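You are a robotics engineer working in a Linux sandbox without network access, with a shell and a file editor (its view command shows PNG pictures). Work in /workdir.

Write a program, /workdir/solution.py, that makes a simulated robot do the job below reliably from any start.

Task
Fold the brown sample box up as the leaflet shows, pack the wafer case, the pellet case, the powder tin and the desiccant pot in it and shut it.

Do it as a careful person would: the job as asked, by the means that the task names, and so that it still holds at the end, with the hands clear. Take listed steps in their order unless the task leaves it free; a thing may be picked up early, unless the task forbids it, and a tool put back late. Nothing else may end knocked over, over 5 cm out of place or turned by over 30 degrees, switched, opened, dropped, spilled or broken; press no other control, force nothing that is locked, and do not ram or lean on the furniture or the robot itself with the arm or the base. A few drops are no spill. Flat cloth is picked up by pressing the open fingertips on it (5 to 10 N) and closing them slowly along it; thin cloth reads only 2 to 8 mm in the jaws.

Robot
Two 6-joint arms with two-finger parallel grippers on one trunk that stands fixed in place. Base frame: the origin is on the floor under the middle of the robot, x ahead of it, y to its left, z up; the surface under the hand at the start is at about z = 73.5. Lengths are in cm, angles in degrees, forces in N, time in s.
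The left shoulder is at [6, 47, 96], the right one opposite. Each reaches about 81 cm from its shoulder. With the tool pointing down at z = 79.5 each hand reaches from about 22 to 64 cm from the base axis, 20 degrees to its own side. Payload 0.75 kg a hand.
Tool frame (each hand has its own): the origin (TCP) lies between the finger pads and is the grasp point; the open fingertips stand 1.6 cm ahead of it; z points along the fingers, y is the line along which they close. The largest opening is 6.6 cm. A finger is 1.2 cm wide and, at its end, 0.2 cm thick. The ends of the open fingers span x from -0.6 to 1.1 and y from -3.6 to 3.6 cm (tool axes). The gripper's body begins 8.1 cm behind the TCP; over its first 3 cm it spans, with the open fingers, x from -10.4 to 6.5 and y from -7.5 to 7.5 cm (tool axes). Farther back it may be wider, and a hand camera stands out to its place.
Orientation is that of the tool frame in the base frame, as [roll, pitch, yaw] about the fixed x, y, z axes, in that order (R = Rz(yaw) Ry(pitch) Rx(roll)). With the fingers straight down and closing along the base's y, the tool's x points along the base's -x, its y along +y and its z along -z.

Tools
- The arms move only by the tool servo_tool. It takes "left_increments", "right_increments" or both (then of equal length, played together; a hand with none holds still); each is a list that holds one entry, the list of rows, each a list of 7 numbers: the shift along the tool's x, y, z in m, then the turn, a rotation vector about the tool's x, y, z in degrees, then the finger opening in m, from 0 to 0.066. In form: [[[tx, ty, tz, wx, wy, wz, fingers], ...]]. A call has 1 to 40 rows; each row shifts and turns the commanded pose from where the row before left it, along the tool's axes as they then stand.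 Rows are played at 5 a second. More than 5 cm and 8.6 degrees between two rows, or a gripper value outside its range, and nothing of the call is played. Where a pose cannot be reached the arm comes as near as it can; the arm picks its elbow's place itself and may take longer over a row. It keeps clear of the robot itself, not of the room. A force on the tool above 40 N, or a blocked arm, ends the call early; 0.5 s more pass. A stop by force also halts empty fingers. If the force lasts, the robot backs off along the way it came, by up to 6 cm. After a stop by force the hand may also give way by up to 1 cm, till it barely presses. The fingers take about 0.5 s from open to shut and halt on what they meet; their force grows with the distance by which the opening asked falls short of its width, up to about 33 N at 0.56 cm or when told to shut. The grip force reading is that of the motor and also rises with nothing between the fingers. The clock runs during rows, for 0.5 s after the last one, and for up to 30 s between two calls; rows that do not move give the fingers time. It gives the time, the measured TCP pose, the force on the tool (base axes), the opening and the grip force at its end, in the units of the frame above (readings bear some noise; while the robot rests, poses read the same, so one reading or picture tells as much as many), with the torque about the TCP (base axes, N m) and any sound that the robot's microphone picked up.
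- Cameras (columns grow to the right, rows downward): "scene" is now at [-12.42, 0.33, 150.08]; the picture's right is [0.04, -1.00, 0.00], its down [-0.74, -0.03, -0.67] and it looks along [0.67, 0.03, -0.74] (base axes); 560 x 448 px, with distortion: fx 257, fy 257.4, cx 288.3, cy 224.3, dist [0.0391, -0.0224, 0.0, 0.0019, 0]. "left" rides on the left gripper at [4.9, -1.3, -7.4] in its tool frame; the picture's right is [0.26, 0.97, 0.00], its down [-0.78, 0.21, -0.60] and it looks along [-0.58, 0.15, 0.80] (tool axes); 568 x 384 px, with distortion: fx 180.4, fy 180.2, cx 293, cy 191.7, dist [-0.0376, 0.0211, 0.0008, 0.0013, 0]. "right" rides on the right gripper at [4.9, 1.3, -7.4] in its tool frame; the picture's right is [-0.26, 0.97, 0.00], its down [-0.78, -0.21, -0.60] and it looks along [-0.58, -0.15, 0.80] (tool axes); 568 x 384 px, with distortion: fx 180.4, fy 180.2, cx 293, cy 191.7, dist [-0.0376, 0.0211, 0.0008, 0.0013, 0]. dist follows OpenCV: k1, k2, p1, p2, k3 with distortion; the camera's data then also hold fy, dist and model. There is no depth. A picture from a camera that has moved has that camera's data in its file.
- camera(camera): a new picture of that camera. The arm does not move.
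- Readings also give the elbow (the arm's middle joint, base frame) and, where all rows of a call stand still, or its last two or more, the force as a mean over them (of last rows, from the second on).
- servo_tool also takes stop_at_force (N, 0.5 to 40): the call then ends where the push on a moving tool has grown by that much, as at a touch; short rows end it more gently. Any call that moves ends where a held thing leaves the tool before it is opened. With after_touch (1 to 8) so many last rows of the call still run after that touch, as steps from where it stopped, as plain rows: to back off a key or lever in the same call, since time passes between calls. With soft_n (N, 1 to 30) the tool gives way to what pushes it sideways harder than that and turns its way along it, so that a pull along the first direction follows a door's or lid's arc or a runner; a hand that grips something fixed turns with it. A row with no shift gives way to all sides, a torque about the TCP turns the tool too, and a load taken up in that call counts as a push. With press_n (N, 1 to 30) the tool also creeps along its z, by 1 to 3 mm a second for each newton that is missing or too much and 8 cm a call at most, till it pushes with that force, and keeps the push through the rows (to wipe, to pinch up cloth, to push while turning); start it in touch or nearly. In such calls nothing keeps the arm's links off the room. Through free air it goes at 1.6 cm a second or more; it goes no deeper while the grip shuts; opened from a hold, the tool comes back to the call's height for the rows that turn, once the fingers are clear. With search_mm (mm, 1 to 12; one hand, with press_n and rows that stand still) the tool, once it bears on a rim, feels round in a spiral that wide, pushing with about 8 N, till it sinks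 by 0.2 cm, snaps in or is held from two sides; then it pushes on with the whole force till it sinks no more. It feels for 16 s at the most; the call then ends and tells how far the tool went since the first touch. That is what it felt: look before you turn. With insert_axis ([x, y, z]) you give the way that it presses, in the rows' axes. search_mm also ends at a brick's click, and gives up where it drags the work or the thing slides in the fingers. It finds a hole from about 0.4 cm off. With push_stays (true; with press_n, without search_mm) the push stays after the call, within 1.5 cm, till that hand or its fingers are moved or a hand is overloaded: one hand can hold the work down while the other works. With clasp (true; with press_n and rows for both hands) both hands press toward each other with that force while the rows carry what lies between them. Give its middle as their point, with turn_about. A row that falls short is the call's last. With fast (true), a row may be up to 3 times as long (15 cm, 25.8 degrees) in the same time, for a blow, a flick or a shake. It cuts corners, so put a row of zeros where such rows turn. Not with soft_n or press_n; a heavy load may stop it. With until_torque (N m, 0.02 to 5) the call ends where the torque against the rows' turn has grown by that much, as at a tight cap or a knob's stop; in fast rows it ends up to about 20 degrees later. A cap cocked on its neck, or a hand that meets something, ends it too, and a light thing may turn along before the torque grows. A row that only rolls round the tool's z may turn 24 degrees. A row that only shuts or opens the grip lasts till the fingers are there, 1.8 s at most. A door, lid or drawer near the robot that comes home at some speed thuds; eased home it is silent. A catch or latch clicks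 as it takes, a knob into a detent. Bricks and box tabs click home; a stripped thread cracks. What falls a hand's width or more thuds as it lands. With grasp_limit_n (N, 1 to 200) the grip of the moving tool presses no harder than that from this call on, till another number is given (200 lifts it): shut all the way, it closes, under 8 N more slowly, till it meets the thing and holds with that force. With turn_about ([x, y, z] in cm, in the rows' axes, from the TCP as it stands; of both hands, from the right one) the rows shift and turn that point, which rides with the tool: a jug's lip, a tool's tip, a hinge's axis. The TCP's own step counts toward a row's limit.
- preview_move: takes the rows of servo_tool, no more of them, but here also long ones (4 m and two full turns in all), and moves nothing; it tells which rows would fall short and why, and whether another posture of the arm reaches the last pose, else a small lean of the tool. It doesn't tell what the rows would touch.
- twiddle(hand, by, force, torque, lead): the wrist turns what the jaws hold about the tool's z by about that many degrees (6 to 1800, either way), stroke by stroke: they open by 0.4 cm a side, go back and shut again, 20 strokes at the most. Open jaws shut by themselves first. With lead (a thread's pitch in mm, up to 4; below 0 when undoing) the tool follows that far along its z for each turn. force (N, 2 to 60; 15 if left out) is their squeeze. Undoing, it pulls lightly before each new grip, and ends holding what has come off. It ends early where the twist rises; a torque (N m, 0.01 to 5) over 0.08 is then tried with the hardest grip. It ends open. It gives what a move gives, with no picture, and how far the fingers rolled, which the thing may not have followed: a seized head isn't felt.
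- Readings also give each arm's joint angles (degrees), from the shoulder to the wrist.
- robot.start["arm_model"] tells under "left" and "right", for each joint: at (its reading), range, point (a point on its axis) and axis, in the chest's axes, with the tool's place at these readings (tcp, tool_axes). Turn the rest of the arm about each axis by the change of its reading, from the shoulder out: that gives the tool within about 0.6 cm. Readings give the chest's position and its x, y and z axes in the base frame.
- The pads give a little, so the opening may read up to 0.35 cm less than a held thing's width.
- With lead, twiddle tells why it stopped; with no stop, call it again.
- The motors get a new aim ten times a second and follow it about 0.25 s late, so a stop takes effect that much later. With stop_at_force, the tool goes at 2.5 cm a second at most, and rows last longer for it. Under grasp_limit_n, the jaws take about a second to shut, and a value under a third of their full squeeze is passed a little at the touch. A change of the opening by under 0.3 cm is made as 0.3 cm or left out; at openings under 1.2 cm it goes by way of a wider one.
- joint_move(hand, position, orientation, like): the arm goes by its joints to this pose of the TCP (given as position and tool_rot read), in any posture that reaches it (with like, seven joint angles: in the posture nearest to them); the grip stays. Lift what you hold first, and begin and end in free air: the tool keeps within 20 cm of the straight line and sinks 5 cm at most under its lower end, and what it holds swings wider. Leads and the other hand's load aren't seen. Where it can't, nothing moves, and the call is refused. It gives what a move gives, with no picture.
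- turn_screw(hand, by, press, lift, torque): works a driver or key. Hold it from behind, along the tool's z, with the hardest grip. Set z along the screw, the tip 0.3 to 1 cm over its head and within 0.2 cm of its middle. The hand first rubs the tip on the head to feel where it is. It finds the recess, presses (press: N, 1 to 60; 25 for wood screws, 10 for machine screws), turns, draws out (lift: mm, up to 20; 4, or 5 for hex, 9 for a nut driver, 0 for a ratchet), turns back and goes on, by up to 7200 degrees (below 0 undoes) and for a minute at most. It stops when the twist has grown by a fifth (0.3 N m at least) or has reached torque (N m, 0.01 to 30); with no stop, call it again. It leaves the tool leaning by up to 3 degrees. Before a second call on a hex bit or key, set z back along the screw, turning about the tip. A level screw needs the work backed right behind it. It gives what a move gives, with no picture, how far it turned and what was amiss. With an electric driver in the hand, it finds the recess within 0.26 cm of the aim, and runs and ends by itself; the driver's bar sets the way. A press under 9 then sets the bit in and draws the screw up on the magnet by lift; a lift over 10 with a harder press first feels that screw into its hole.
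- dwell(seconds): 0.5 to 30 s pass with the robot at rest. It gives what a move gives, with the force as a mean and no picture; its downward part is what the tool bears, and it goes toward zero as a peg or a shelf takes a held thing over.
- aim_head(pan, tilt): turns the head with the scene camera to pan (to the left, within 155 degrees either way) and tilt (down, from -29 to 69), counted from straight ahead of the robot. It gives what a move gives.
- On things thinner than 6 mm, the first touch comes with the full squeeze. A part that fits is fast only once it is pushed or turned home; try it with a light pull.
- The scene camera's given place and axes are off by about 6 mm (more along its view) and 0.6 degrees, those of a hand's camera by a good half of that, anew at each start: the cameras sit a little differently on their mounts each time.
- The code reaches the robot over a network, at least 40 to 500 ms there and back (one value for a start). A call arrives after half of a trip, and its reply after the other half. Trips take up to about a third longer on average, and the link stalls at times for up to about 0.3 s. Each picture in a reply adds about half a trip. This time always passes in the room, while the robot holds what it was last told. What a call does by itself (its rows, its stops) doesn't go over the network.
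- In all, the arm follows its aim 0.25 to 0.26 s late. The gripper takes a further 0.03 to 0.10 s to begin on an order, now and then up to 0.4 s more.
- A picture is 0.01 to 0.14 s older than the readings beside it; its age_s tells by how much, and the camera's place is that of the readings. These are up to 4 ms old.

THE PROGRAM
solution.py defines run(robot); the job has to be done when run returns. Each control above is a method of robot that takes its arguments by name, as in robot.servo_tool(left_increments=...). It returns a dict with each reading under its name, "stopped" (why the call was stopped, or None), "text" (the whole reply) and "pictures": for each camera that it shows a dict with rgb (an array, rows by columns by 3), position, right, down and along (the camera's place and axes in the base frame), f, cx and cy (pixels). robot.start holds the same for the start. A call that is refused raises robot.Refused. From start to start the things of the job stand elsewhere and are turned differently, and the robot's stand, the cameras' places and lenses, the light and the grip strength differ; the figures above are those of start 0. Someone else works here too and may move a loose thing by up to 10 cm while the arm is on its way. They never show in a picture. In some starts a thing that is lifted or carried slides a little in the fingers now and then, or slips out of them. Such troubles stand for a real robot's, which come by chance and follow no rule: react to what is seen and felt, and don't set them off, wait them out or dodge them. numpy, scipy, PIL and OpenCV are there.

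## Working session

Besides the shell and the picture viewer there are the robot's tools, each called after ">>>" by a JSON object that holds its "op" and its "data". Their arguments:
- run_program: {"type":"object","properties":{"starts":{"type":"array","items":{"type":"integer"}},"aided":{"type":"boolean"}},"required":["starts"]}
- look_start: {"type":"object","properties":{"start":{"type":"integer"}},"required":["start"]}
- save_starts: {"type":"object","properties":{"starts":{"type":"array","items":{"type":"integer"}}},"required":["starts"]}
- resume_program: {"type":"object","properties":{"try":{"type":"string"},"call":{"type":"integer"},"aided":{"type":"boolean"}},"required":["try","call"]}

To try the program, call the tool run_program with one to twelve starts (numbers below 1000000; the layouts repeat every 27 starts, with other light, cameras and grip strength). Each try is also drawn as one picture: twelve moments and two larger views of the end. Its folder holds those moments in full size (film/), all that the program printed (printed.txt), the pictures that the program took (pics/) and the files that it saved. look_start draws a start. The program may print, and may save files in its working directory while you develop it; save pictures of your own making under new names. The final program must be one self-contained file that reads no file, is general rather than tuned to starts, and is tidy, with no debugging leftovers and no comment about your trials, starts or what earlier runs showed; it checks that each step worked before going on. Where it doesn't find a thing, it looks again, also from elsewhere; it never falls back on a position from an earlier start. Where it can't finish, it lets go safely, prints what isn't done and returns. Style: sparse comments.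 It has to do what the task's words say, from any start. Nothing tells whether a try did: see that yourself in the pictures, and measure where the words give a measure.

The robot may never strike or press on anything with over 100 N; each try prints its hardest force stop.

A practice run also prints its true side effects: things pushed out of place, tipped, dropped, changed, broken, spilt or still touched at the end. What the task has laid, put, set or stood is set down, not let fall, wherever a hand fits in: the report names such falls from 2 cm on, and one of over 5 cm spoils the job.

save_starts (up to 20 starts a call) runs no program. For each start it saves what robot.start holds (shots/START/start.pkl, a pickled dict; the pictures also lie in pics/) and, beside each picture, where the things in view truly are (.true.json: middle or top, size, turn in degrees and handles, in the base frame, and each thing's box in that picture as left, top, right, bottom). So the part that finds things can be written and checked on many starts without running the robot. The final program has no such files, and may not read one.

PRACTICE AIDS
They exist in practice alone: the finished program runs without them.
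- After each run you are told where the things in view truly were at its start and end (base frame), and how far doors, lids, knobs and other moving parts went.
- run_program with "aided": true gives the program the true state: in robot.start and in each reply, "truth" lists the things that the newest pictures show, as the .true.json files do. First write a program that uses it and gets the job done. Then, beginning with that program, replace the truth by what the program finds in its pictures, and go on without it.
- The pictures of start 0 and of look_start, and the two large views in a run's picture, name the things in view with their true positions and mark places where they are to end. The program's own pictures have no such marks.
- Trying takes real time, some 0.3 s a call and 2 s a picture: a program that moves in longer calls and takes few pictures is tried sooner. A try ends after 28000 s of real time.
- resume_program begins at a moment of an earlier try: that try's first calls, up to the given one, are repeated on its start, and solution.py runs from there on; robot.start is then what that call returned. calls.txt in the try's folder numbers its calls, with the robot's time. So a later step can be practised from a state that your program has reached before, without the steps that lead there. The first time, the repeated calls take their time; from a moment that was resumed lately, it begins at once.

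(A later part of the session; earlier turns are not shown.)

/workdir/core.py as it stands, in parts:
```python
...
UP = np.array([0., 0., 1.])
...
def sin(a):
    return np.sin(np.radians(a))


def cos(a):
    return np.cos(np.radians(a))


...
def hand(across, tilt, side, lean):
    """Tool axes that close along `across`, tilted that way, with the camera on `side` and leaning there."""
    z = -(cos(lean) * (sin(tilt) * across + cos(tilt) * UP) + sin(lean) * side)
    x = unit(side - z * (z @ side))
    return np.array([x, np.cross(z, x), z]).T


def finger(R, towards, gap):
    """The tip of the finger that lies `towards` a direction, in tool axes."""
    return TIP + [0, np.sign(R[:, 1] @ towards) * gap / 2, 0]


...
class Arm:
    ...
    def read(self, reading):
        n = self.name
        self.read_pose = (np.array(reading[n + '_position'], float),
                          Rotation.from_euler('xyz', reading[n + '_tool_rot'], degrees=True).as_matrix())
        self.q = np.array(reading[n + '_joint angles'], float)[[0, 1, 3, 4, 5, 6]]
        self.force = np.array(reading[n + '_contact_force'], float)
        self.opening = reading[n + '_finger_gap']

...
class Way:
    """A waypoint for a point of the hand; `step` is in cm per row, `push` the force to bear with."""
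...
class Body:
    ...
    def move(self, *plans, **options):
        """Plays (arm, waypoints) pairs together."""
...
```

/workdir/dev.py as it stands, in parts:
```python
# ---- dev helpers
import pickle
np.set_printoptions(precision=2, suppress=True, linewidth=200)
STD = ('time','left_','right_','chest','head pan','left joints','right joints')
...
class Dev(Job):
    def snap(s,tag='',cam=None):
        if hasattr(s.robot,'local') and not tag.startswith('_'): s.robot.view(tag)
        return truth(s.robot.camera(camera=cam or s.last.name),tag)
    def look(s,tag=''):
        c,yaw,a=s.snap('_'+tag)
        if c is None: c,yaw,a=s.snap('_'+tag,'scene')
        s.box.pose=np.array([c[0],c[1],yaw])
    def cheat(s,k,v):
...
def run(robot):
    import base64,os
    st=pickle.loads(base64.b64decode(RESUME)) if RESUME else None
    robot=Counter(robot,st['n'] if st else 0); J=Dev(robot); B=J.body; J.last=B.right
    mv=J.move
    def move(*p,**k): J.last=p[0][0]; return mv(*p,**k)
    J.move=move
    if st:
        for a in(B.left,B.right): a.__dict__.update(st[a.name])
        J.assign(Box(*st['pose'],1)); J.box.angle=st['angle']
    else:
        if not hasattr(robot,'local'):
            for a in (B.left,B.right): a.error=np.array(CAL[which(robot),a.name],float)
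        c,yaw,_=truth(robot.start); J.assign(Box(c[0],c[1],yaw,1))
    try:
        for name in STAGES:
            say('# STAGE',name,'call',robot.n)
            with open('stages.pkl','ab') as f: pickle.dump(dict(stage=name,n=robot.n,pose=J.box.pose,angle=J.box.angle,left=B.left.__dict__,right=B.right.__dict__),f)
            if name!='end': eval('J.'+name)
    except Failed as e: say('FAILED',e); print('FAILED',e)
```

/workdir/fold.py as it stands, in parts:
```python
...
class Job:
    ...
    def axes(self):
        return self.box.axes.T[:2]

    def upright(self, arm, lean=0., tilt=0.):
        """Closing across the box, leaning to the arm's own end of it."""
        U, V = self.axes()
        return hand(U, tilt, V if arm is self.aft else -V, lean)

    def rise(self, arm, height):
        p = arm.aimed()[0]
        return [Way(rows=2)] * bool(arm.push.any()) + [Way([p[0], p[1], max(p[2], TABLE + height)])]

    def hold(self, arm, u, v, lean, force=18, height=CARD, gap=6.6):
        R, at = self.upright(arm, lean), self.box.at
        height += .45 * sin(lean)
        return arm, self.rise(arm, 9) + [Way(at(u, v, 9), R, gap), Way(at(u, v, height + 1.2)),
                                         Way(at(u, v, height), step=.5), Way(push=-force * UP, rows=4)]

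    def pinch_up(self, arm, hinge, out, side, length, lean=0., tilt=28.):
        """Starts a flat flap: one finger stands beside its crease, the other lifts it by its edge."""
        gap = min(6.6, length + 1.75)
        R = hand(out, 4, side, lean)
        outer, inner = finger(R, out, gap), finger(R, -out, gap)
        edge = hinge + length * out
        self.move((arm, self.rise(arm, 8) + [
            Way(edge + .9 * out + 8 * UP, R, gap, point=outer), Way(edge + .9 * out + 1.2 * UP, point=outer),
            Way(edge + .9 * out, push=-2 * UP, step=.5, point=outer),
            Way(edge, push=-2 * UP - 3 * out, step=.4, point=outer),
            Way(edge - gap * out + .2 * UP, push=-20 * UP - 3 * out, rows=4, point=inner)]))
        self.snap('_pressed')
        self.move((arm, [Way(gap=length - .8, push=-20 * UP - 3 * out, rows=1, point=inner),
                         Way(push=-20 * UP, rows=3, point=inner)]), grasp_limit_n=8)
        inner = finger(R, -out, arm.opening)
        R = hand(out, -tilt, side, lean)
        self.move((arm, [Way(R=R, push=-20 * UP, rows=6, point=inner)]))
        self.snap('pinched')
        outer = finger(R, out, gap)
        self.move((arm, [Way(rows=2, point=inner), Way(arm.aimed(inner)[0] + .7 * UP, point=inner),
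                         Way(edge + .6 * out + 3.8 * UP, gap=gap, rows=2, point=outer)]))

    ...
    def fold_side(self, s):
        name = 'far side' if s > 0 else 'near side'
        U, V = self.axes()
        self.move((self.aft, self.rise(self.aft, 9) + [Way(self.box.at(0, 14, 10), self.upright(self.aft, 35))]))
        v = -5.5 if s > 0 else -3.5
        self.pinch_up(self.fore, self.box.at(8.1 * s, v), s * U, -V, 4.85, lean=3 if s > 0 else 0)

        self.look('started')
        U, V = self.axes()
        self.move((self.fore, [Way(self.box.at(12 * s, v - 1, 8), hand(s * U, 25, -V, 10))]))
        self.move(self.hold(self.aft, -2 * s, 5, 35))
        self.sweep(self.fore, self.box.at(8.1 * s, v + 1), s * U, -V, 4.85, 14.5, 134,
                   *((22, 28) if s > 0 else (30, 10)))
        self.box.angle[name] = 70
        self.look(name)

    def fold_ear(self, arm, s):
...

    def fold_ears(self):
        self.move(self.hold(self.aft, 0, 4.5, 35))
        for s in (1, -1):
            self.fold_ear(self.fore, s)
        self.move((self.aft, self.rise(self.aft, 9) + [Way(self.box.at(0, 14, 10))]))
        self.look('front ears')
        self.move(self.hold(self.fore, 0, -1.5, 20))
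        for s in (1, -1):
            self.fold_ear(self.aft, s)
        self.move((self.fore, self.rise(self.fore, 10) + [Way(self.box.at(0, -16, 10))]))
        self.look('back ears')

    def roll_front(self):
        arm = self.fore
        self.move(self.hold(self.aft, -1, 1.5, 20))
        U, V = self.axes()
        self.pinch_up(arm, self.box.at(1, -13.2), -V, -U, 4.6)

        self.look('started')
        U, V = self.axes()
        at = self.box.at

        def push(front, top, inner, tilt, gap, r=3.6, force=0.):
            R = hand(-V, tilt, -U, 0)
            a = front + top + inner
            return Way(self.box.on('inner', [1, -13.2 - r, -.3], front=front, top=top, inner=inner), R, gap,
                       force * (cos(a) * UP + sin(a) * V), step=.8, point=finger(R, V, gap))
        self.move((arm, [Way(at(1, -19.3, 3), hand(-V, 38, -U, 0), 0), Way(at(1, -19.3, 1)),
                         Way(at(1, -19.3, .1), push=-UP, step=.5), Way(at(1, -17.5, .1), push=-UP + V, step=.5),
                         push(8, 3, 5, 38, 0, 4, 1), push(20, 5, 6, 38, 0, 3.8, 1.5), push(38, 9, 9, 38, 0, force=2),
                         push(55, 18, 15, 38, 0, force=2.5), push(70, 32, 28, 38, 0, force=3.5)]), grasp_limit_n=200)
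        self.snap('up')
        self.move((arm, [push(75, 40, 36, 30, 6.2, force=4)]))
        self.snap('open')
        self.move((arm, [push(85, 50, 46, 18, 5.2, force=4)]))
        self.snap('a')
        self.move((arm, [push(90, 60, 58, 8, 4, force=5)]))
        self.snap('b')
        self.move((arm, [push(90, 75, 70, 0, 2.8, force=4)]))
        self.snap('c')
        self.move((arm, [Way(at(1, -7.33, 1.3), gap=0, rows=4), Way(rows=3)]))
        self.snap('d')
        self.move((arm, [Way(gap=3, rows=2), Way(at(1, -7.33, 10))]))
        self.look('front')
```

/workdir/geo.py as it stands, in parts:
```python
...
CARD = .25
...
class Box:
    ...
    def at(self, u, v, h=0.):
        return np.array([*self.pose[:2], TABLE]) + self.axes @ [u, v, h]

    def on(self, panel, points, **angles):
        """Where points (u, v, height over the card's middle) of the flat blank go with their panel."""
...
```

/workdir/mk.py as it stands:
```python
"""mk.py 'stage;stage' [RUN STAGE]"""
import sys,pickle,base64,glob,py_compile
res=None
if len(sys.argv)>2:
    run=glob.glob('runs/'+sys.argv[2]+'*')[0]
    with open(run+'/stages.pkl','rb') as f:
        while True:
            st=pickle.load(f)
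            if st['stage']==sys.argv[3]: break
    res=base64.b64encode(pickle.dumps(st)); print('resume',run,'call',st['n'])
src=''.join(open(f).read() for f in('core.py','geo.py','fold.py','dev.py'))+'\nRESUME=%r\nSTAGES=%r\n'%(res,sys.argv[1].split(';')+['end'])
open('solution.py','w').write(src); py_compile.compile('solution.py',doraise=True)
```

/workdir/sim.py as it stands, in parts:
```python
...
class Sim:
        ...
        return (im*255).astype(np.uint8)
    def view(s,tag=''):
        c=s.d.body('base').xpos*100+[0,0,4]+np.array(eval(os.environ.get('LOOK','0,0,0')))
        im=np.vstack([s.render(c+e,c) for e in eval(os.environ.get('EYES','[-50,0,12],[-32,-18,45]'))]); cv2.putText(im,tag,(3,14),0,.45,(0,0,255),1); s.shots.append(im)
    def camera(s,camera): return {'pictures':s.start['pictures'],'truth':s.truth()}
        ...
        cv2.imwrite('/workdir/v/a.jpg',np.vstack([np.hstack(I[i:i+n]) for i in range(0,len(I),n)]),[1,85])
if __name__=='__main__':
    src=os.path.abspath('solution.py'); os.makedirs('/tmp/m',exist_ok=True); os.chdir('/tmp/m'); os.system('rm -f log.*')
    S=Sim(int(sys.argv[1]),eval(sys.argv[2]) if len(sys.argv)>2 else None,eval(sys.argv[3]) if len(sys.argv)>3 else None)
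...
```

View /workdir/v/a.jpg

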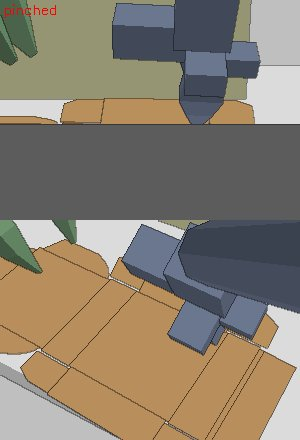

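```bash
cd /workdir && python3 - <<'E'
s=open('fold.py').read()
s=s.replace("[Way(self.box.at(12 * s, v - 1, 8), hand(s * U, 25, -V, 10))]","[Way(self.box.at(11 * s, v - 1, 7), hand(s * U, 20, -V, 30))]")
open('fold.py','w').write(s)
E
python3 mk.py 'fold_side(1);fold_side(-1);fold_ears();roll_front()' && time python3 sim.py 10 41.5,-5.5,-3
```

```text
   TRUTH  [41.5, -5.5, 73.6] -3.0 0
# STAGE fold_side(1) call 0
   TRUTH _pressed [41.5, -5.5, 73.6] -3.0 0
   TRUTH pinched [41.6, -5.7, 73.6] -3.1 0 Rside=35
   TRUTH _started [41.4, -5.6, 73.6] -3.6 0 Rside=15
   TRUTH swept [41.3, -5.6, 73.6] -3.7 0 Rside=134
   TRUTH _far side [41.3, -5.6, 73.6] -3.7 0 Rside=70
# STAGE fold_side(-1) call 14
   TRUTH _pressed [41.8, -5.6, 73.6] -2.9 0 Rside=70
   TRUTH pinched [41.5, -5.6, 73.6] -3.1 0 Lside=44 Rside=70
   TRUTH _started [42.0, -5.5, 73.6] -2.6 0 Lside=20 Rside=70
   TRUTH swept [42.1, -5.5, 73.6] -2.2 0 Lside=134 Rside=70
   TRUTH _near side [42.1, -5.5, 73.6] -2.2 0 Lside=70 Rside=70
# STAGE fold_ears() call 28
   TRUTH far front ear [42.1, -5.5, 73.6] -2.2 0 Lside=70 Rfear=160 Rside=56
   TRUTH near front ear [42.2, -5.5, 73.6] -2.4 0 Lfear=156 Lside=64 Rfear=85 Rside=65
   TRUTH _front ears [42.2, -5.6, 73.6] -2.4 0 Lfear=82 Lside=64 Rfear=85 Rside=65
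87.6 l #  HITS {'left bracket/right bracket': 39} aim [50.33 -2.59  3.36] err [3.1  2.52 1.31] rot [ 0.1 -2.2  0.6] push [0. 0. 0.] F [-34.  43.  16.] gap 0.0 0.2
   TRUTH far back ear [44.0, -7.4, 73.6] -5.6 0 Lfear=82 Lside=64 Rbear=82 Rfear=85 Rside=57
89.7 l #  HITS {'left bracket/right bracket': 20} aim [48.42  3.63  9.14] err [ 0.01  0.01 -0.  ] rot [-0. -0.  0.] push [0. 0. 0.] F [-4.  3. -9.] gap 0.0 0.0
   TRUTH near back ear [43.9, -7.0, 73.6] -5.8 0 Lbear=158 Lfear=82 Lside=59 Rbear=46 Rfear=85 Rside=70
   TRUTH _back ears [43.8, -6.8, 73.6] -6.0 0 Lbear=83 Lfear=82 Lside=62 Rbear=46 Rfear=85 Rside=70
# STAGE roll_front() call 46
   TRUTH _pressed [43.8, -6.8, 73.6] -6.0 0 Lbear=83 Lfear=82 Lside=62 Rbear=46 Rfear=85 Rside=70
114.2 r #  HITS {'left bracket/right motor': 18} aim [ 43.29 -21.17   1.25] err [ 0.22 -0.94  0.14] rot [ 0.3  1.7 -0. ] push [  0.   0. -20.] F [-32. -33.  33.] gap 4.35
   TRUTH pinched [44.1, -6.8, 73.6] -5.3 0 Lbear=83 Lfear=82 Lside=62 Rbear=46 Rfear=91 Rside=69 Wtop=3 innerW=28
115.9 r #  HITS {'left bracket/right motor': 14} aim [ 43.16 -22.42   2.31] err [ 0. -0.  0.] rot [0.  0.1 0.1] push [0. 0. 0.] F [20. 18. -6.] gap 6.35 -0.0
   TRUTH _started [44.1, -6.8, 73.6] -5.2 0 Lbear=83 Lfear=82 Lside=62 Rbear=46 Rfear=85 Rside=68 Wtop=4 innerW=12
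   TRUTH up [44.2, -6.8, 73.6] -5.1 0 Lbear=83 Lfear=82 Lside=62 Rbear=46 Rfear=85 Rside=68 Wtop=32 fW=69 innerW=27
   TRUTH open [44.2, -6.8, 73.6] -5.0 0 Lbear=83 Lfear=91 Lside=64 Rbear=46 Rfear=88 Rside=68 Wtop=38 fW=75 innerW=34
127.0 r #  HITS {'left bracket/right finger1': 23} aim [ 44.51 -13.34   4.86] err [ 1.14 -1.13  1.28] rot [ 0.3 -1.4  1.2] push [-0. -0. -4.] F [-26. -27.  28.] gap 5.14 
   TRUTH a [44.6, -6.5, 73.6] -3.6 0 Lbear=83 Lfear=96 Lside=66 Rbear=46 Rfear=92 Rside=70 Wtop=39 fW=75 innerW=43
128.3 r #  HITS {'left bracket/right finger1': 21, 'left bracket/right rails': 64} aim [ 44.58 -12.6    3.59] err [ 3.18 -2.91  2.5 ] rot [ 0.8 -2.5  1.4] push [-0. -2. -
   TRUTH b [45.7, -5.7, 73.6] -1.8 0 Lbear=83 Lfear=82 Lside=68 Rbear=46 Rfear=85 Rside=70 Wtop=51 fW=52 innerW=46
129.4 r #  HITS {'left bracket/right rails': 65} aim [ 44.54 -12.96   2.35] err [ 4.45 -4.34  2.8 ] rot [ 0.7 -2.3 -1.2] push [-0. -3. -2.] F [-30. -41.  39.] gap 2.78 -1
   TRUTH c [46.2, -5.2, 73.6] -0.7 0 Lbear=83 Lfear=82 Lside=69 Rbear=46 Rfear=85 Rside=70 Wtop=53 fW=24 innerW=52
131.5 r #  HITS {'left bracket/right rails': 40} aim [ 44.43 -14.19   1.3 ] err [ 3.69 -3.44  2.06] rot [ 1.  -2.  -4.4] push [0. 0. 0.] F [  5. -14.  20.] gap -0.0 -0.3
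   TRUTH d [46.3, -5.1, 73.6] -0.4 0 Lbear=83 Lfear=82 Lside=69 Rbear=46 Rfear=85 Rside=70 Wtop=38 fW=39 innerW=36
133.2 r #  HITS {'left bracket/right rails': 59} aim [ 44.43 -14.19  10.  ] err [ 0.01 -0.01 -0.  ] rot [ 0.  -0.   0.1] push [0. 0. 0.] F [-3. -3. -9.] gap 3.0 0.0
   TRUTH _front [46.4, -5.0, 73.6] -0.4 0 Lbear=83 Lfear=82 Lside=69 Rbear=46 Rfear=85 Rside=70 Wtop=26 fW=40 innerW=24
# STAGE end call 68
END 133.20000000027196
real	0m36.985s
user	0m48.577s
sys	0m0.122s
```

View /workdir/v/a.jpg

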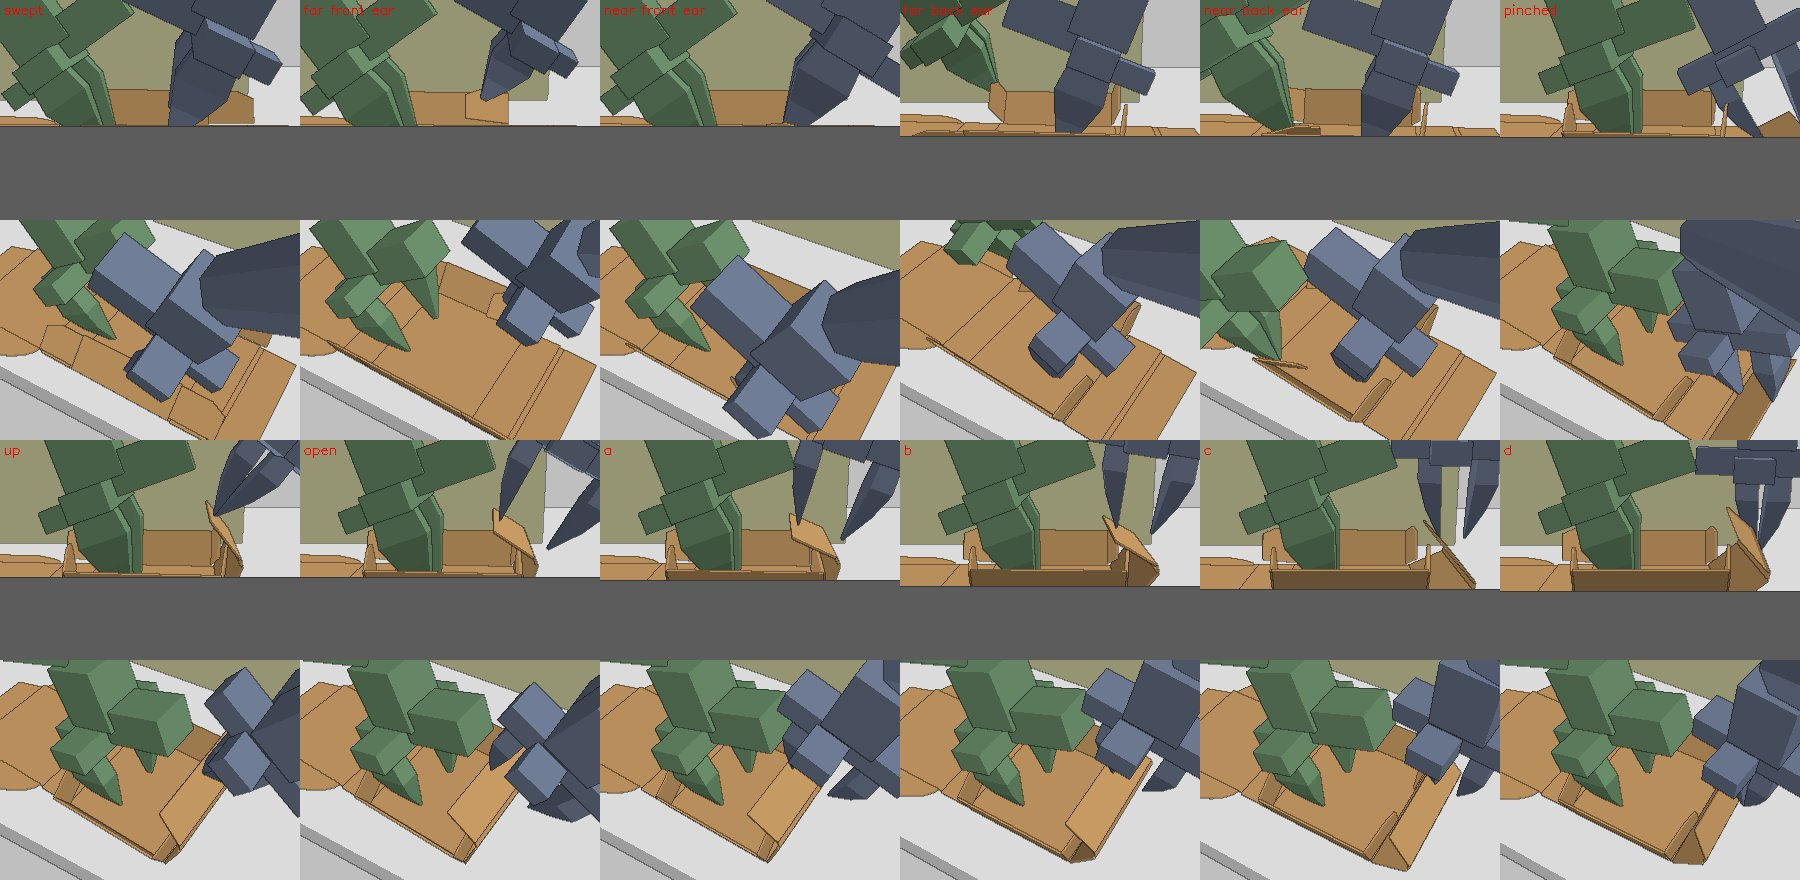

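```bash
cd /workdir && python3 - <<'E'
s=open('fold.py').read()
s=s.replace("""    def pinch_up(""","""    def prop(self, arm, u, v, tilt, force=18):
        U, V = self.axes()
        at, R = self.box.at, hand(V if arm is self.aft else -V, tilt, -U, 0)
        return arm, self.rise(arm, 9) + [Way(at(u, v, 9), R, 0), Way(at(u, v, 1.5)),
                                         Way(at(u, v, CARD + .1), step=.5), Way(push=-force * UP, rows=4)]

    def pinch_up(""")
a=s.index("    def fold_ears"); b=s.index("    def roll_front")
s=s[:a]+'''    def fold_ears(self):
        self.move((self.aft, self.rise(self.aft, 9) + [Way(self.box.at(0, 15, 10))]))
        self.move(self.prop(self.fore, 0, -5, 35))
        for s in (1, -1):
            self.fold_ear(self.aft, s)
        self.move((self.fore, self.rise(self.fore, 10) + [Way(self.box.at(0, -16, 10))]))
        self.look('back ears')
        self.move(self.prop(self.aft, 0, 3.3, 35))
        for s in (1, -1):
            self.fold_ear(self.fore, s)
        self.look('front ears')

'''+s[b:]
s=s.replace("""        self.move(self.hold(self.aft, -1, 1.5, 20))
        U, V = self.axes()
        self.pinch_up(arm, self.box.at(1, -13.2), -V, -U, 4.6)
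""","""        U, V = self.axes()
        self.pinch_up(arm, self.box.at(1, -13.2), -V, -U, 4.6)
""")
open('fold.py','w').write(s)
E
python3 mk.py 'fold_side(1);fold_side(-1);fold_ears();roll_front()' && time python3 sim.py 10 41.5,-5.5,-3 | tail -22
```

```text
   TRUTH swept [42.1, -5.5, 73.6] -2.2 0 Lside=134 Rside=70
   TRUTH _near side [42.1, -5.5, 73.6] -2.2 0 Lside=70 Rside=70
# STAGE fold_ears() call 28
   TRUTH far back ear [42.2, -5.6, 73.6] -2.0 0 Lside=70 Rbear=158 Rside=54
   TRUTH near back ear [42.2, -5.6, 73.6] -1.6 0 Lbear=152 Lside=63 Rbear=84 Rside=66
   TRUTH _back ears [42.2, -5.6, 73.6] -1.4 0 Lbear=80 Lside=64 Rbear=84 Rside=66
   TRUTH far front ear [42.2, -5.6, 73.6] -1.5 0 Lbear=80 Lside=64 Rbear=84 Rfear=160 Rside=55
   TRUTH near front ear [42.2, -5.5, 73.6] -1.8 0 Lbear=80 Lfear=155 Lside=66 Rbear=84 Rfear=84 Rside=67
   TRUTH _front ears [42.2, -5.5, 73.6] -1.9 0 Lbear=80 Lfear=82 Lside=65 Rbear=84 Rfear=84 Rside=67
# STAGE roll_front() call 46
   TRUTH _pressed [42.2, -5.5, 73.6] -2.1 0 Lbear=80 Lfear=82 Lside=65 Rbear=84 Rfear=84 Rside=67
   TRUTH pinched [42.3, -5.7, 73.6] -1.9 0 Lbear=80 Lfear=81 Lside=65 Rbear=84 Rfear=93 Rside=67 innerW=34
   TRUTH _started [42.4, -5.7, 73.6] -1.6 0 Lbear=80 Lfear=81 Lside=65 Rbear=84 Rfear=85 Rside=66 Wtop=4 fW=2 innerW=14
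   TRUTH up [42.4, -5.7, 73.6] -1.8 0 Lbear=80 Lfear=81 Lside=65 Rbear=84 Rfear=84 Rside=66 Wtop=37 fW=63 innerW=32
   TRUTH open [42.4, -5.7, 73.6] -1.8 0 Lbear=80 Lfear=85 Lside=67 Rbear=84 Rfear=86 Rside=67 Wtop=43 fW=67 innerW=39
   TRUTH a [42.5, -5.7, 73.6] -1.5 0 Lbear=80 Lfear=112 Lside=69 Rbear=84 Rfear=113 Rside=69 Wtop=41 fW=85 innerW=40
   TRUTH b [42.6, -5.7, 73.6] -1.1 0 Lbear=80 Lfear=129 Lside=75 Rbear=84 Rfear=130 Rside=74 Wtop=39 fW=95 innerW=42
   TRUTH c [42.8, -5.5, 73.6] -0.6 0 Lbear=80 Lfear=136 Lside=78 Rbear=84 Rfear=137 Rside=78 Wtop=44 fW=98 innerW=37
   TRUTH d [43.1, -5.2, 73.6] 0.1 0 Lbear=80 Lfear=132 Lside=77 Rbear=84 Rfear=133 Rside=76 Wtop=51 fW=97 innerW=27
   TRUTH _front [43.3, -5.0, 73.6] 0.4 0 Lbear=80 Lfear=82 Lside=70 Rbear=84 Rfear=85 Rside=70 Wtop=24 fW=50 innerW=19
# STAGE end call 67
END 134.50000000027816
real	0m34.989s
user	0m45.781s
sys	0m0.175s
```

View /workdir/v/a.jpg

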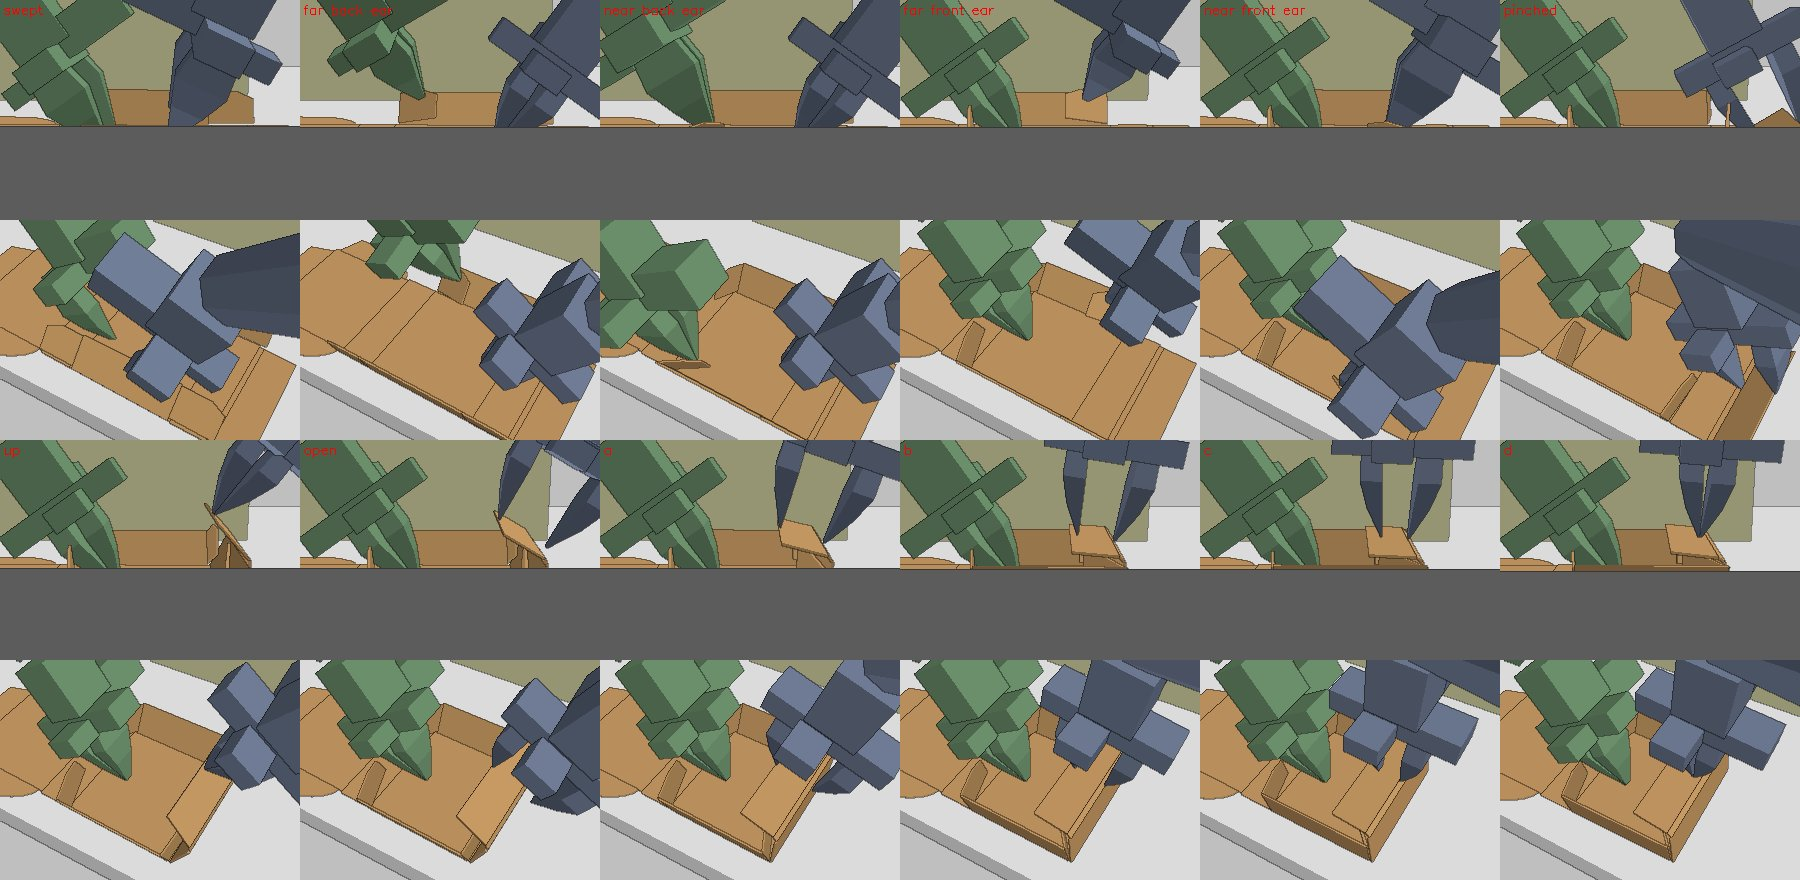

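```bash
cd /workdir && for r in 017_start10 018_start10 018_start5 019_start10 020_start10; do echo == $r; grep TRUTH runs/$r/log.txt | cut -c1-120 | grep -E "side=(1[0-9][0-9]|[6-9][0-9])|ear"; done; cat runs/019_start10/calls.txt | tail -3; ls runs/019_start10
```

```text
== 017_start10
== 018_start10
== 018_start5
== 019_start10
   TRUTH right top 90 [48.8, -6.7, 73.6] 2.0 0 Lside=75 (10)
   TRUTH right top 120 [48.8, -6.6, 73.6] 2.0 0 Lside=104 (10)
   TRUTH right top 150 [48.9, -6.6, 73.6] 2.0 0 Lside=140 Lfrontear=-10 Lbackear=-10 (10)
   TRUTH right released [48.9, -6.6, 73.6] 2.0 0 Lside=74 (10)
   TRUTH right top 170 [49.3, -6.2, 73.6] 2.0 0 Lside=148 Lfrontear=-31 Lbackear=-31 (10)
   TRUTH right released [49.4, -6.2, 73.6] 2.0 0 Lside=83 Lfrontear=-25 Lbackear=-25 (10)
   TRUTH right 10s [49.3, -6.2, 73.6] 2.0 0 Lside=83 Lfrontear=-25 Lbackear=-25 (10)
   TRUTH left  [49.3, -6.2, 73.6] 2.0 0 Lside=83 Lfrontear=-25 Lbackear=-25 (10)
   TRUTH scene 30s [49.3, -6.2, 73.6] 2.0 0 Lside=83 Lfrontear=-25 Lbackear=-25 (10)
== 020_start10
   TRUTH right top [48.9, -6.5, 73.6] 2.0 0 Lside=134 (10)
   TRUTH right released [48.9, -6.5, 73.6] 2.0 0 Lside=70 (10)
   TRUTH right top 45 [48.9, -6.5, 73.6] 2.0 0 Lfrontear=42 Lside=90 (10)
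   TRUTH right released [48.9, -6.5, 73.6] 2.0 0 Lfrontear=19 Lside=70 (10)
   TRUTH right top 90 [48.9, -6.5, 73.6] 2.0 0 Lfrontear=93 Lside=87 (10)
   TRUTH right released [48.9, -6.5, 73.6] 2.0 0 Lfrontear=48 Lside=70 (10)
   TRUTH right top 120 [48.9, -6.5, 73.6] 2.0 0 Lfrontear=126 Lside=76 (10)
   TRUTH right released [48.9, -6.5, 73.6] 2.0 0 Lfrontear=66 Lside=70 (10)
   TRUTH right top 150 [48.9, -6.5, 73.6] 2.0 0 Lfrontear=152 Lside=70 (10)
   TRUTH right released [48.9, -6.5, 73.6] 2.0 0 Lfrontear=80 Lside=66 (10)
   TRUTH right  [48.9, -6.5, 73.6] 2.0 0 Lfrontear=80 Lside=66 (10)
   TRUTH left  [48.9, -6.5, 73.6] 2.0 0 Lfrontear=80 Lside=66 (10)
46 83.8 s camera
47 104.8 s dwell
48 105.1 s camera
calls.txt
film
film.png
log.pkl
log.txt
pics
printed.txt
solution.py
```

```bash
cd /workdir && python3 - <<'E'
s=open('fold.py').read()
a=s.index("        self.move((arm, [Way(at(1, -19.3, 3)"); 
s=s[:a]+'''        self.move((arm, [Way(at(1, -19.3, 3), hand(-V, 38, -U, 0), 0), Way(at(1, -19.3, 1)),
                         Way(at(1, -19.3, .1), push=-UP, step=.5), Way(at(1, -17.5, .1), push=-UP + V, step=.5),
                         push(8, 3, 5, 38, 0, 4, 1), push(22, 5, 5, 38, 0, 3.8, 1.5), push(45, 10, 9, 38, 0, force=2),
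                         push(68, 16, 14, 38, 0, force=2.5), push(86, 25, 22, 38, 0, force=3.5)]), grasp_limit_n=200)
        self.snap('up')
        self.move((arm, [push(87, 38, 35, 25, 6.6, force=4)]))
        self.snap('open')
        self.move((arm, [push(88, 50, 47, 12, 6.2, force=6)]))
        self.snap('a')
        self.move((arm, [push(89, 62, 60, 4, 5, force=7)]))
        self.snap('b')
        self.move((arm, [push(90, 75, 72, 0, 3.4, force=6)]))
        self.snap('c')
        self.move((arm, [Way(at(1, -7.33, 1.5), gap=0, rows=4), Way(rows=3)]))
        self.snap('d')
        self.move((arm, [Way(gap=3, rows=2), Way(at(1, -7.33, 10))]))
        self.look('front')
'''
s=s.replace("""        arm = self.fore
        U, V = self.axes()
        self.pinch_up(arm, self.box.at(1, -13.2)""","""        arm = self.fore
        if not self.aft.push.any():
            self.move(self.prop(self.aft, 0, 3.3, 35))
        U, V = self.axes()
        self.pinch_up(arm, self.box.at(1, -13.2)""")
open('fold.py','w').write(s)
s=open('dev.py').read()
s=s.replace("s.box.pose=np.array([c[0],c[1],yaw])","s.box.pose=np.array([c[0],c[1],yaw])+eval(os.environ.get('OFF','0'))").replace("import pickle\n","import pickle,os\n",1).replace("import base64,os","import base64")
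open('dev.py','w').write(s)
s=open('sim.py').read()
s=s.replace("os.makedirs('/tmp/m',exist_ok=True); os.chdir('/tmp/m')","D='/tmp/m'+os.environ.get('J',''); os.makedirs(D,exist_ok=True); os.chdir(D)")
s=s.replace("    def view(s,tag=''):\n","    def view(s,tag=''):\n        if os.environ.get('J'): return\n")
s=s.replace("if __name__=='__main__':","def st(side,ear=80,**k): return {**{n+p:v for n in('near ','far ') for p,v in(('side',side),('front ear',ear),('back ear',ear))},**{a.replace('_',' '):b for a,b in k.items()}}\nif __name__=='__main__':")
open('sim.py','w').write(s)
E
python3 mk.py 'roll_front()' && (J=1 python3 sim.py 10 41.5,-5.5,-3 'st(78)' > /tmp/o1 & LOOK=0,-6,0 EYES='[-40,0,22],[-12,22,40]' python3 sim.py 10 41.5,-5.5,-3 'st(66)' | tail -9; wait; tail -9 /tmp/o1) | sed 's/[LR]bear=[0-9]* //g'
```

```text
   TRUTH up [41.8, -5.6, 73.6] -3.0 0 Lfear=84 Lside=66 Rfear=84 Rside=66 Wtop=37 fW=72 innerW=31
   TRUTH open [41.7, -5.6, 73.6] -3.0 0 Lfear=80 Lside=66 Rfear=80 Rside=66 Wtop=59 fW=8 innerW=66
   TRUTH a [41.8, -5.6, 73.6] -3.0 0 Lfear=80 Lside=66 Rfear=80 Rside=66 Wtop=60 fW=5 innerW=70
   TRUTH b [41.8, -5.6, 73.6] -2.8 0 Lfear=80 Lside=66 Rfear=80 Rside=66 Wtop=66 fW=4 innerW=78
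   TRUTH c [41.9, -5.6, 73.6] -2.6 0 Lfear=83 Lside=66 Rfear=83 Rside=66 Wtop=75 fW=8 innerW=84
   TRUTH d [42.0, -5.6, 73.6] -2.3 0 Lfear=96 Lside=65 Rfear=96 Rside=66 Wtop=83 fW=25 innerW=85
   TRUTH _front [41.9, -5.6, 73.6] -2.4 0 Lfear=80 Lside=63 Rfear=80 Rside=63 Wtop=42 fW=34 innerW=43
# STAGE end call 22
END 32.00000000001612
   TRUTH up [41.7, -5.7, 73.6] -2.8 0 Lfear=83 Lside=76 Rfear=83 Rside=76 Wtop=39 fW=70 innerW=32
   TRUTH open [41.7, -5.7, 73.6] -2.8 0 Lfear=80 Lside=76 Rfear=80 Rside=76 Wtop=59 fW=5 innerW=67
   TRUTH a [41.7, -5.7, 73.6] -2.8 0 Lfear=80 Lside=76 Rfear=80 Rside=76 Wtop=60 innerW=72
   TRUTH b [41.8, -5.7, 73.6] -2.6 0 Lfear=80 Lside=76 Rfear=80 Rside=76 Wtop=64 innerW=80
   TRUTH c [41.8, -5.7, 73.6] -2.5 0 Lfear=83 Lside=76 Rfear=83 Rside=76 Wtop=72 fW=4 innerW=87
   TRUTH d [41.9, -5.7, 73.6] -2.2 0 Lfear=93 Lside=76 Rfear=93 Rside=76 Wtop=79 fW=23 innerW=87
   TRUTH _front [41.9, -5.7, 73.6] -2.3 0 Lfear=80 Lside=75 Rfear=80 Rside=75 Wtop=39 fW=34 innerW=44
# STAGE end call 22
END 32.00000000001612
```

View /workdir/v/a.jpg

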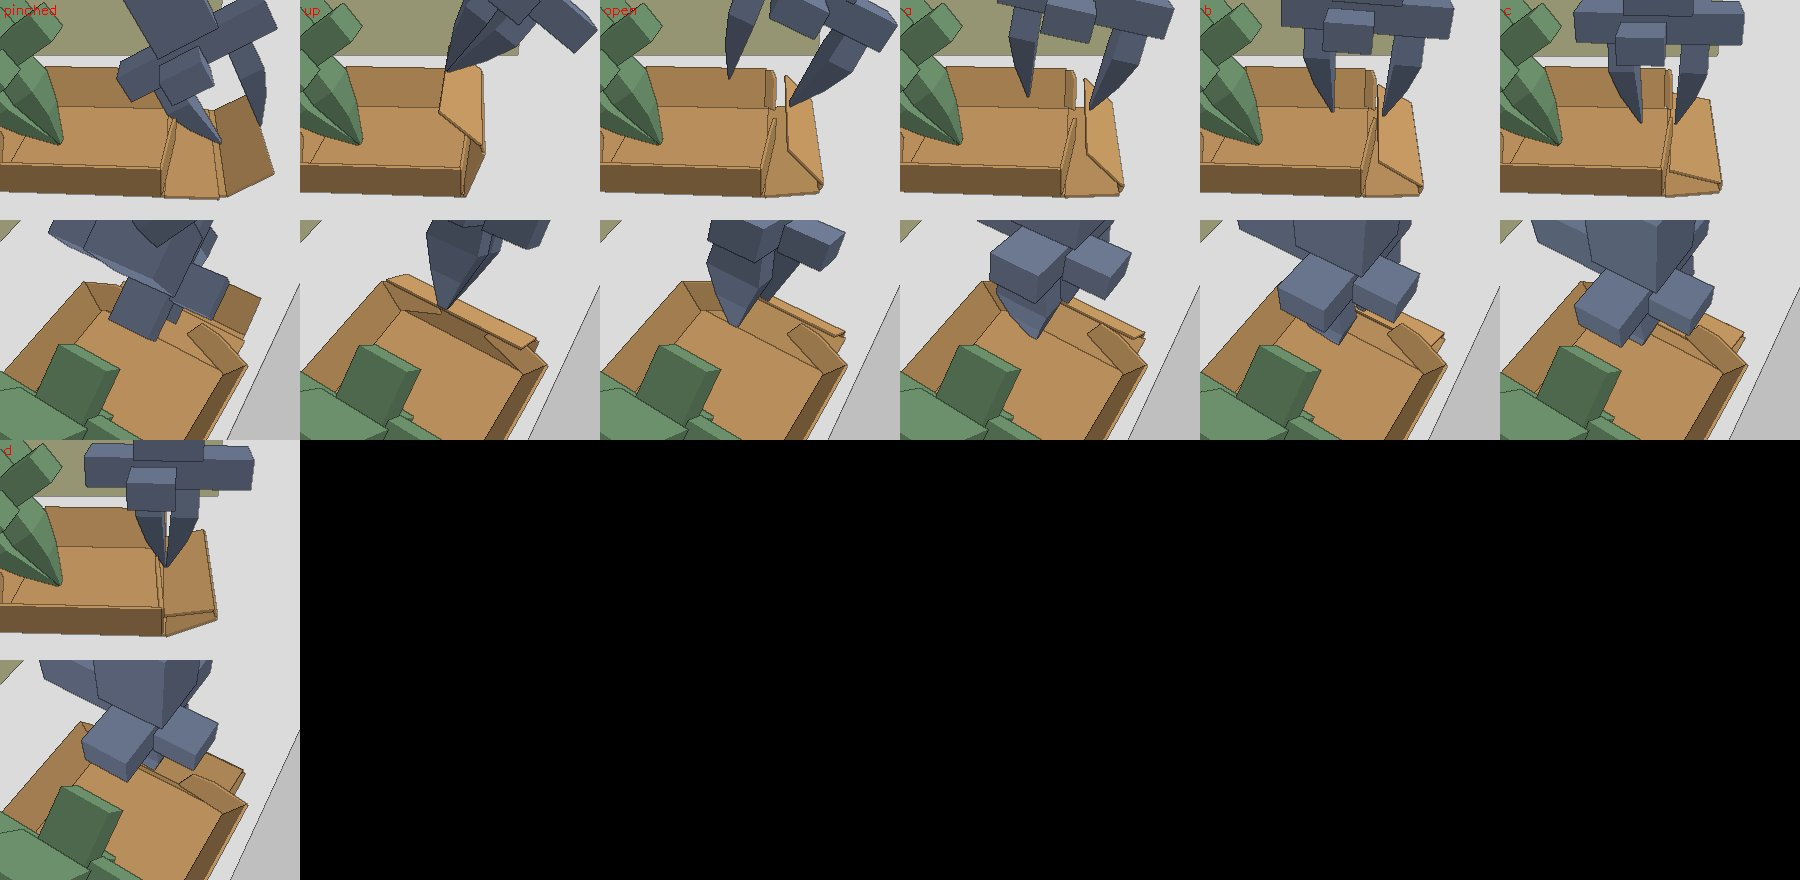

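```bash
cd /workdir && python3 - <<'E'
s=open('fold.py').read()
a=s.index("        def push(front, top"); 
s=s[:a]+'''        def push(front, top, inner, tilt, gap, r, force, towards=V, clear=0., step=.8):
            R = hand(-V, tilt, -U, 0)
            a = front + top + inner
            return Way(self.box.on('inner', [1, -13.2 - r, -.25 - clear], front=front, top=top, inner=inner), R, gap,
                       force * (cos(a) * UP + sin(a) * V), step=step, point=finger(R, towards, gap))
        R = hand(-V, 32, -U, 0)
        outer = finger(R, -V, 6.6)
        self.move((arm, [Way(at(1, -19.5, 3), R, 6.6, point=outer), Way(at(1, -19.5, 1), point=outer),
                         Way(at(1, -19.5), push=-UP, step=.5, point=outer),
                         Way(at(1, -17.2), push=-UP + V, step=.5, point=outer)] +
                   [push(*a, 32, 6.6, 3.7, f, -V) for *a, f in ((8, 3, 5, 1), (25, 6, 6, 1.5), (45, 14, 12, 2),
                                                                  (60, 25, 22, 2.5), (76, 36, 32, 3))] +
                   [Way(rows=1)]), grasp_limit_n=200)
        self.snap('up')
        self.move((arm, [push(*a, 32, 6.6, 3.7, 0, -V, step=1.5) for a in ((55, 25, 22), (35, 15, 12))] +
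                   [push(30, 12, 10, 35, 6.6, 3.7, 0, -V, 1.5, 1.5), Way(at(1, -20, 9), gap=4)]))
        self.look('half')
        U, V = self.axes()
        self.move((arm, [push(36, 15, 13, 48, 4, 2.8, 0, V, 2.5, 2), push(36, 15, 13, 48, 4, 2.8, 0, V),
                         push(55, 18, 15, 48, 4, 2.8, 1.5, V), push(72, 22, 18, 48, 4.5, 2.8, 3, V), push(88, 27, 23, 45, 5, 2.8, 4, V)]))
        self.snap('up2')
        self.move((arm, [push(89, 38, 35, 30, 5.5, 2.8, 6, V)]))
        self.snap('open')
        self.move((arm, [push(89, 50, 47, 20, 5.2, 2.8, 8, V)]))
        self.snap('a')
        self.move((arm, [push(90, 62, 60, 10, 4.2, 2.8, 9, V)]))
        self.snap('b')
        self.move((arm, [push(90, 75, 72, 0, 3., 2.8, 8, V)]))
        self.snap('c')
        self.move((arm, [Way(at(1, -7.33, 2.), gap=0, rows=4), Way(rows=3)]))
        self.snap('d')
        self.move((arm, [Way(gap=3, rows=2), Way(at(1, -7.33, 10))]))
        self.look('front')
'''
open('fold.py','w').write(s)
E
cat > two.sh <<'E'
#!/bin/bash
# two.sh N STATE1 STATE2
(J=1 OFF=${OFF2:-0} python3 sim.py 10 ${AT:-41.5,-5.5,-3} "$3" > /tmp/o1 & python3 sim.py 10 ${AT:-41.5,-5.5,-3} "$2" | tail -$1; wait; tail -$1 /tmp/o1) | sed "s/${DROP:-zzz}//g; s/TRUTH //; s/, 73.6//"
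E
chmod +x two.sh; python3 mk.py 'roll_front()' && DROP='[LR]bear=[0-9]* ' LOOK=0,-6,0 EYES='[-40,0,22],[-12,22,40]' ./two.sh 12 'st(66)' 'st(78)'
```

```text
   _started [41.7, -5.6] -3.0 0 Lfear=80 Lside=66 Rfear=79 Rside=66 Wtop=4 innerW=11
   up [41.7, -5.6] -3.1 0 Lfear=82 Lside=66 Rfear=82 Rside=66 Wtop=42 fW=66 innerW=35
   _half [41.7, -5.6] -3.2 0 Lfear=80 Lside=66 Rfear=80 Rside=66 Wtop=19 fW=30 innerW=15
   up2 [41.7, -5.6] -3.3 0 Lfear=88 Lside=66 Rfear=88 Rside=66 Wtop=38 fW=75 innerW=31
   open [41.7, -5.6] -3.3 0 Lfear=102 Lside=67 Rfear=102 Rside=67 Wtop=38 fW=83 innerW=34
   a [41.8, -5.6] -3.1 0 Lfear=114 Lside=70 Rfear=115 Rside=70 Wtop=37 fW=90 innerW=38
   b [41.9, -5.7] -2.8 0 Lfear=124 Lside=74 Rfear=125 Rside=74 Wtop=37 fW=95 innerW=43
   c [42.0, -5.7] -2.5 0 Lfear=127 Lside=76 Rfear=129 Rside=76 Wtop=39 fW=95 innerW=44
   d [42.3, -5.4] -1.9 0 Lfear=125 Lside=75 Rfear=126 Rside=75 Wtop=47 fW=95 innerW=30
   _front [42.5, -5.2] -1.5 0 Lfear=80 Lside=66 Rfear=80 Rside=66 Wtop=22 fW=50 innerW=20
# STAGE end call 27
END 39.69999999999818
   up [41.7, -5.7] -2.8 0 Lfear=81 Lside=77 Rfear=81 Rside=77 Wtop=44 fW=63 innerW=36
   _half [41.7, -5.7] -3.0 0 Lfear=80 Lside=77 Rfear=80 Rside=77 Wtop=12 fW=24 innerW=9
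   up2 [41.7, -5.7] -3.2 0 Lfear=84 Lside=76 Rfear=84 Rside=76 Wtop=40 fW=73 innerW=32
   open [41.7, -5.7] -3.2 0 Lfear=93 Lside=76 Rfear=93 Rside=76 Wtop=46 fW=78 innerW=40
   a [41.8, -5.7] -3.1 0 Lfear=97 Lside=79 Rfear=98 Rside=79 Wtop=45 fW=81 innerW=50
   b [41.8, -5.7] -2.9 0 Lfear=88 Lside=89 Rfear=88 Rside=89 Wtop=58 fW=76 innerW=66
   c [41.8, -5.7] -2.8 0 Lfear=88 Lside=89 Rfear=88 Rside=89 Wtop=38 fW=80 innerW=95
37.8 r #  HITS {'CLICK': 0} aim [ 42.32 -13.07   2.  ] err [ 0.55 -0.01  1.14] rot [ 0.6 -0.8  0.5] push [0. 0. 0.] F [10.  7. 12.] gap 0.82 33.0
   d [41.9, -5.7] -2.4 0 Lfear=90 Lside=90 Rfear=90 Rside=90 Wtop=91 fW=91 innerW=91
   _front [41.9, -5.7] -2.5 0 Lfear=89 Lside=90 Rfear=89 Rside=90 Wtop=90 fW=90 innerW=90
# STAGE end call 27
END 39.49999999999864
```

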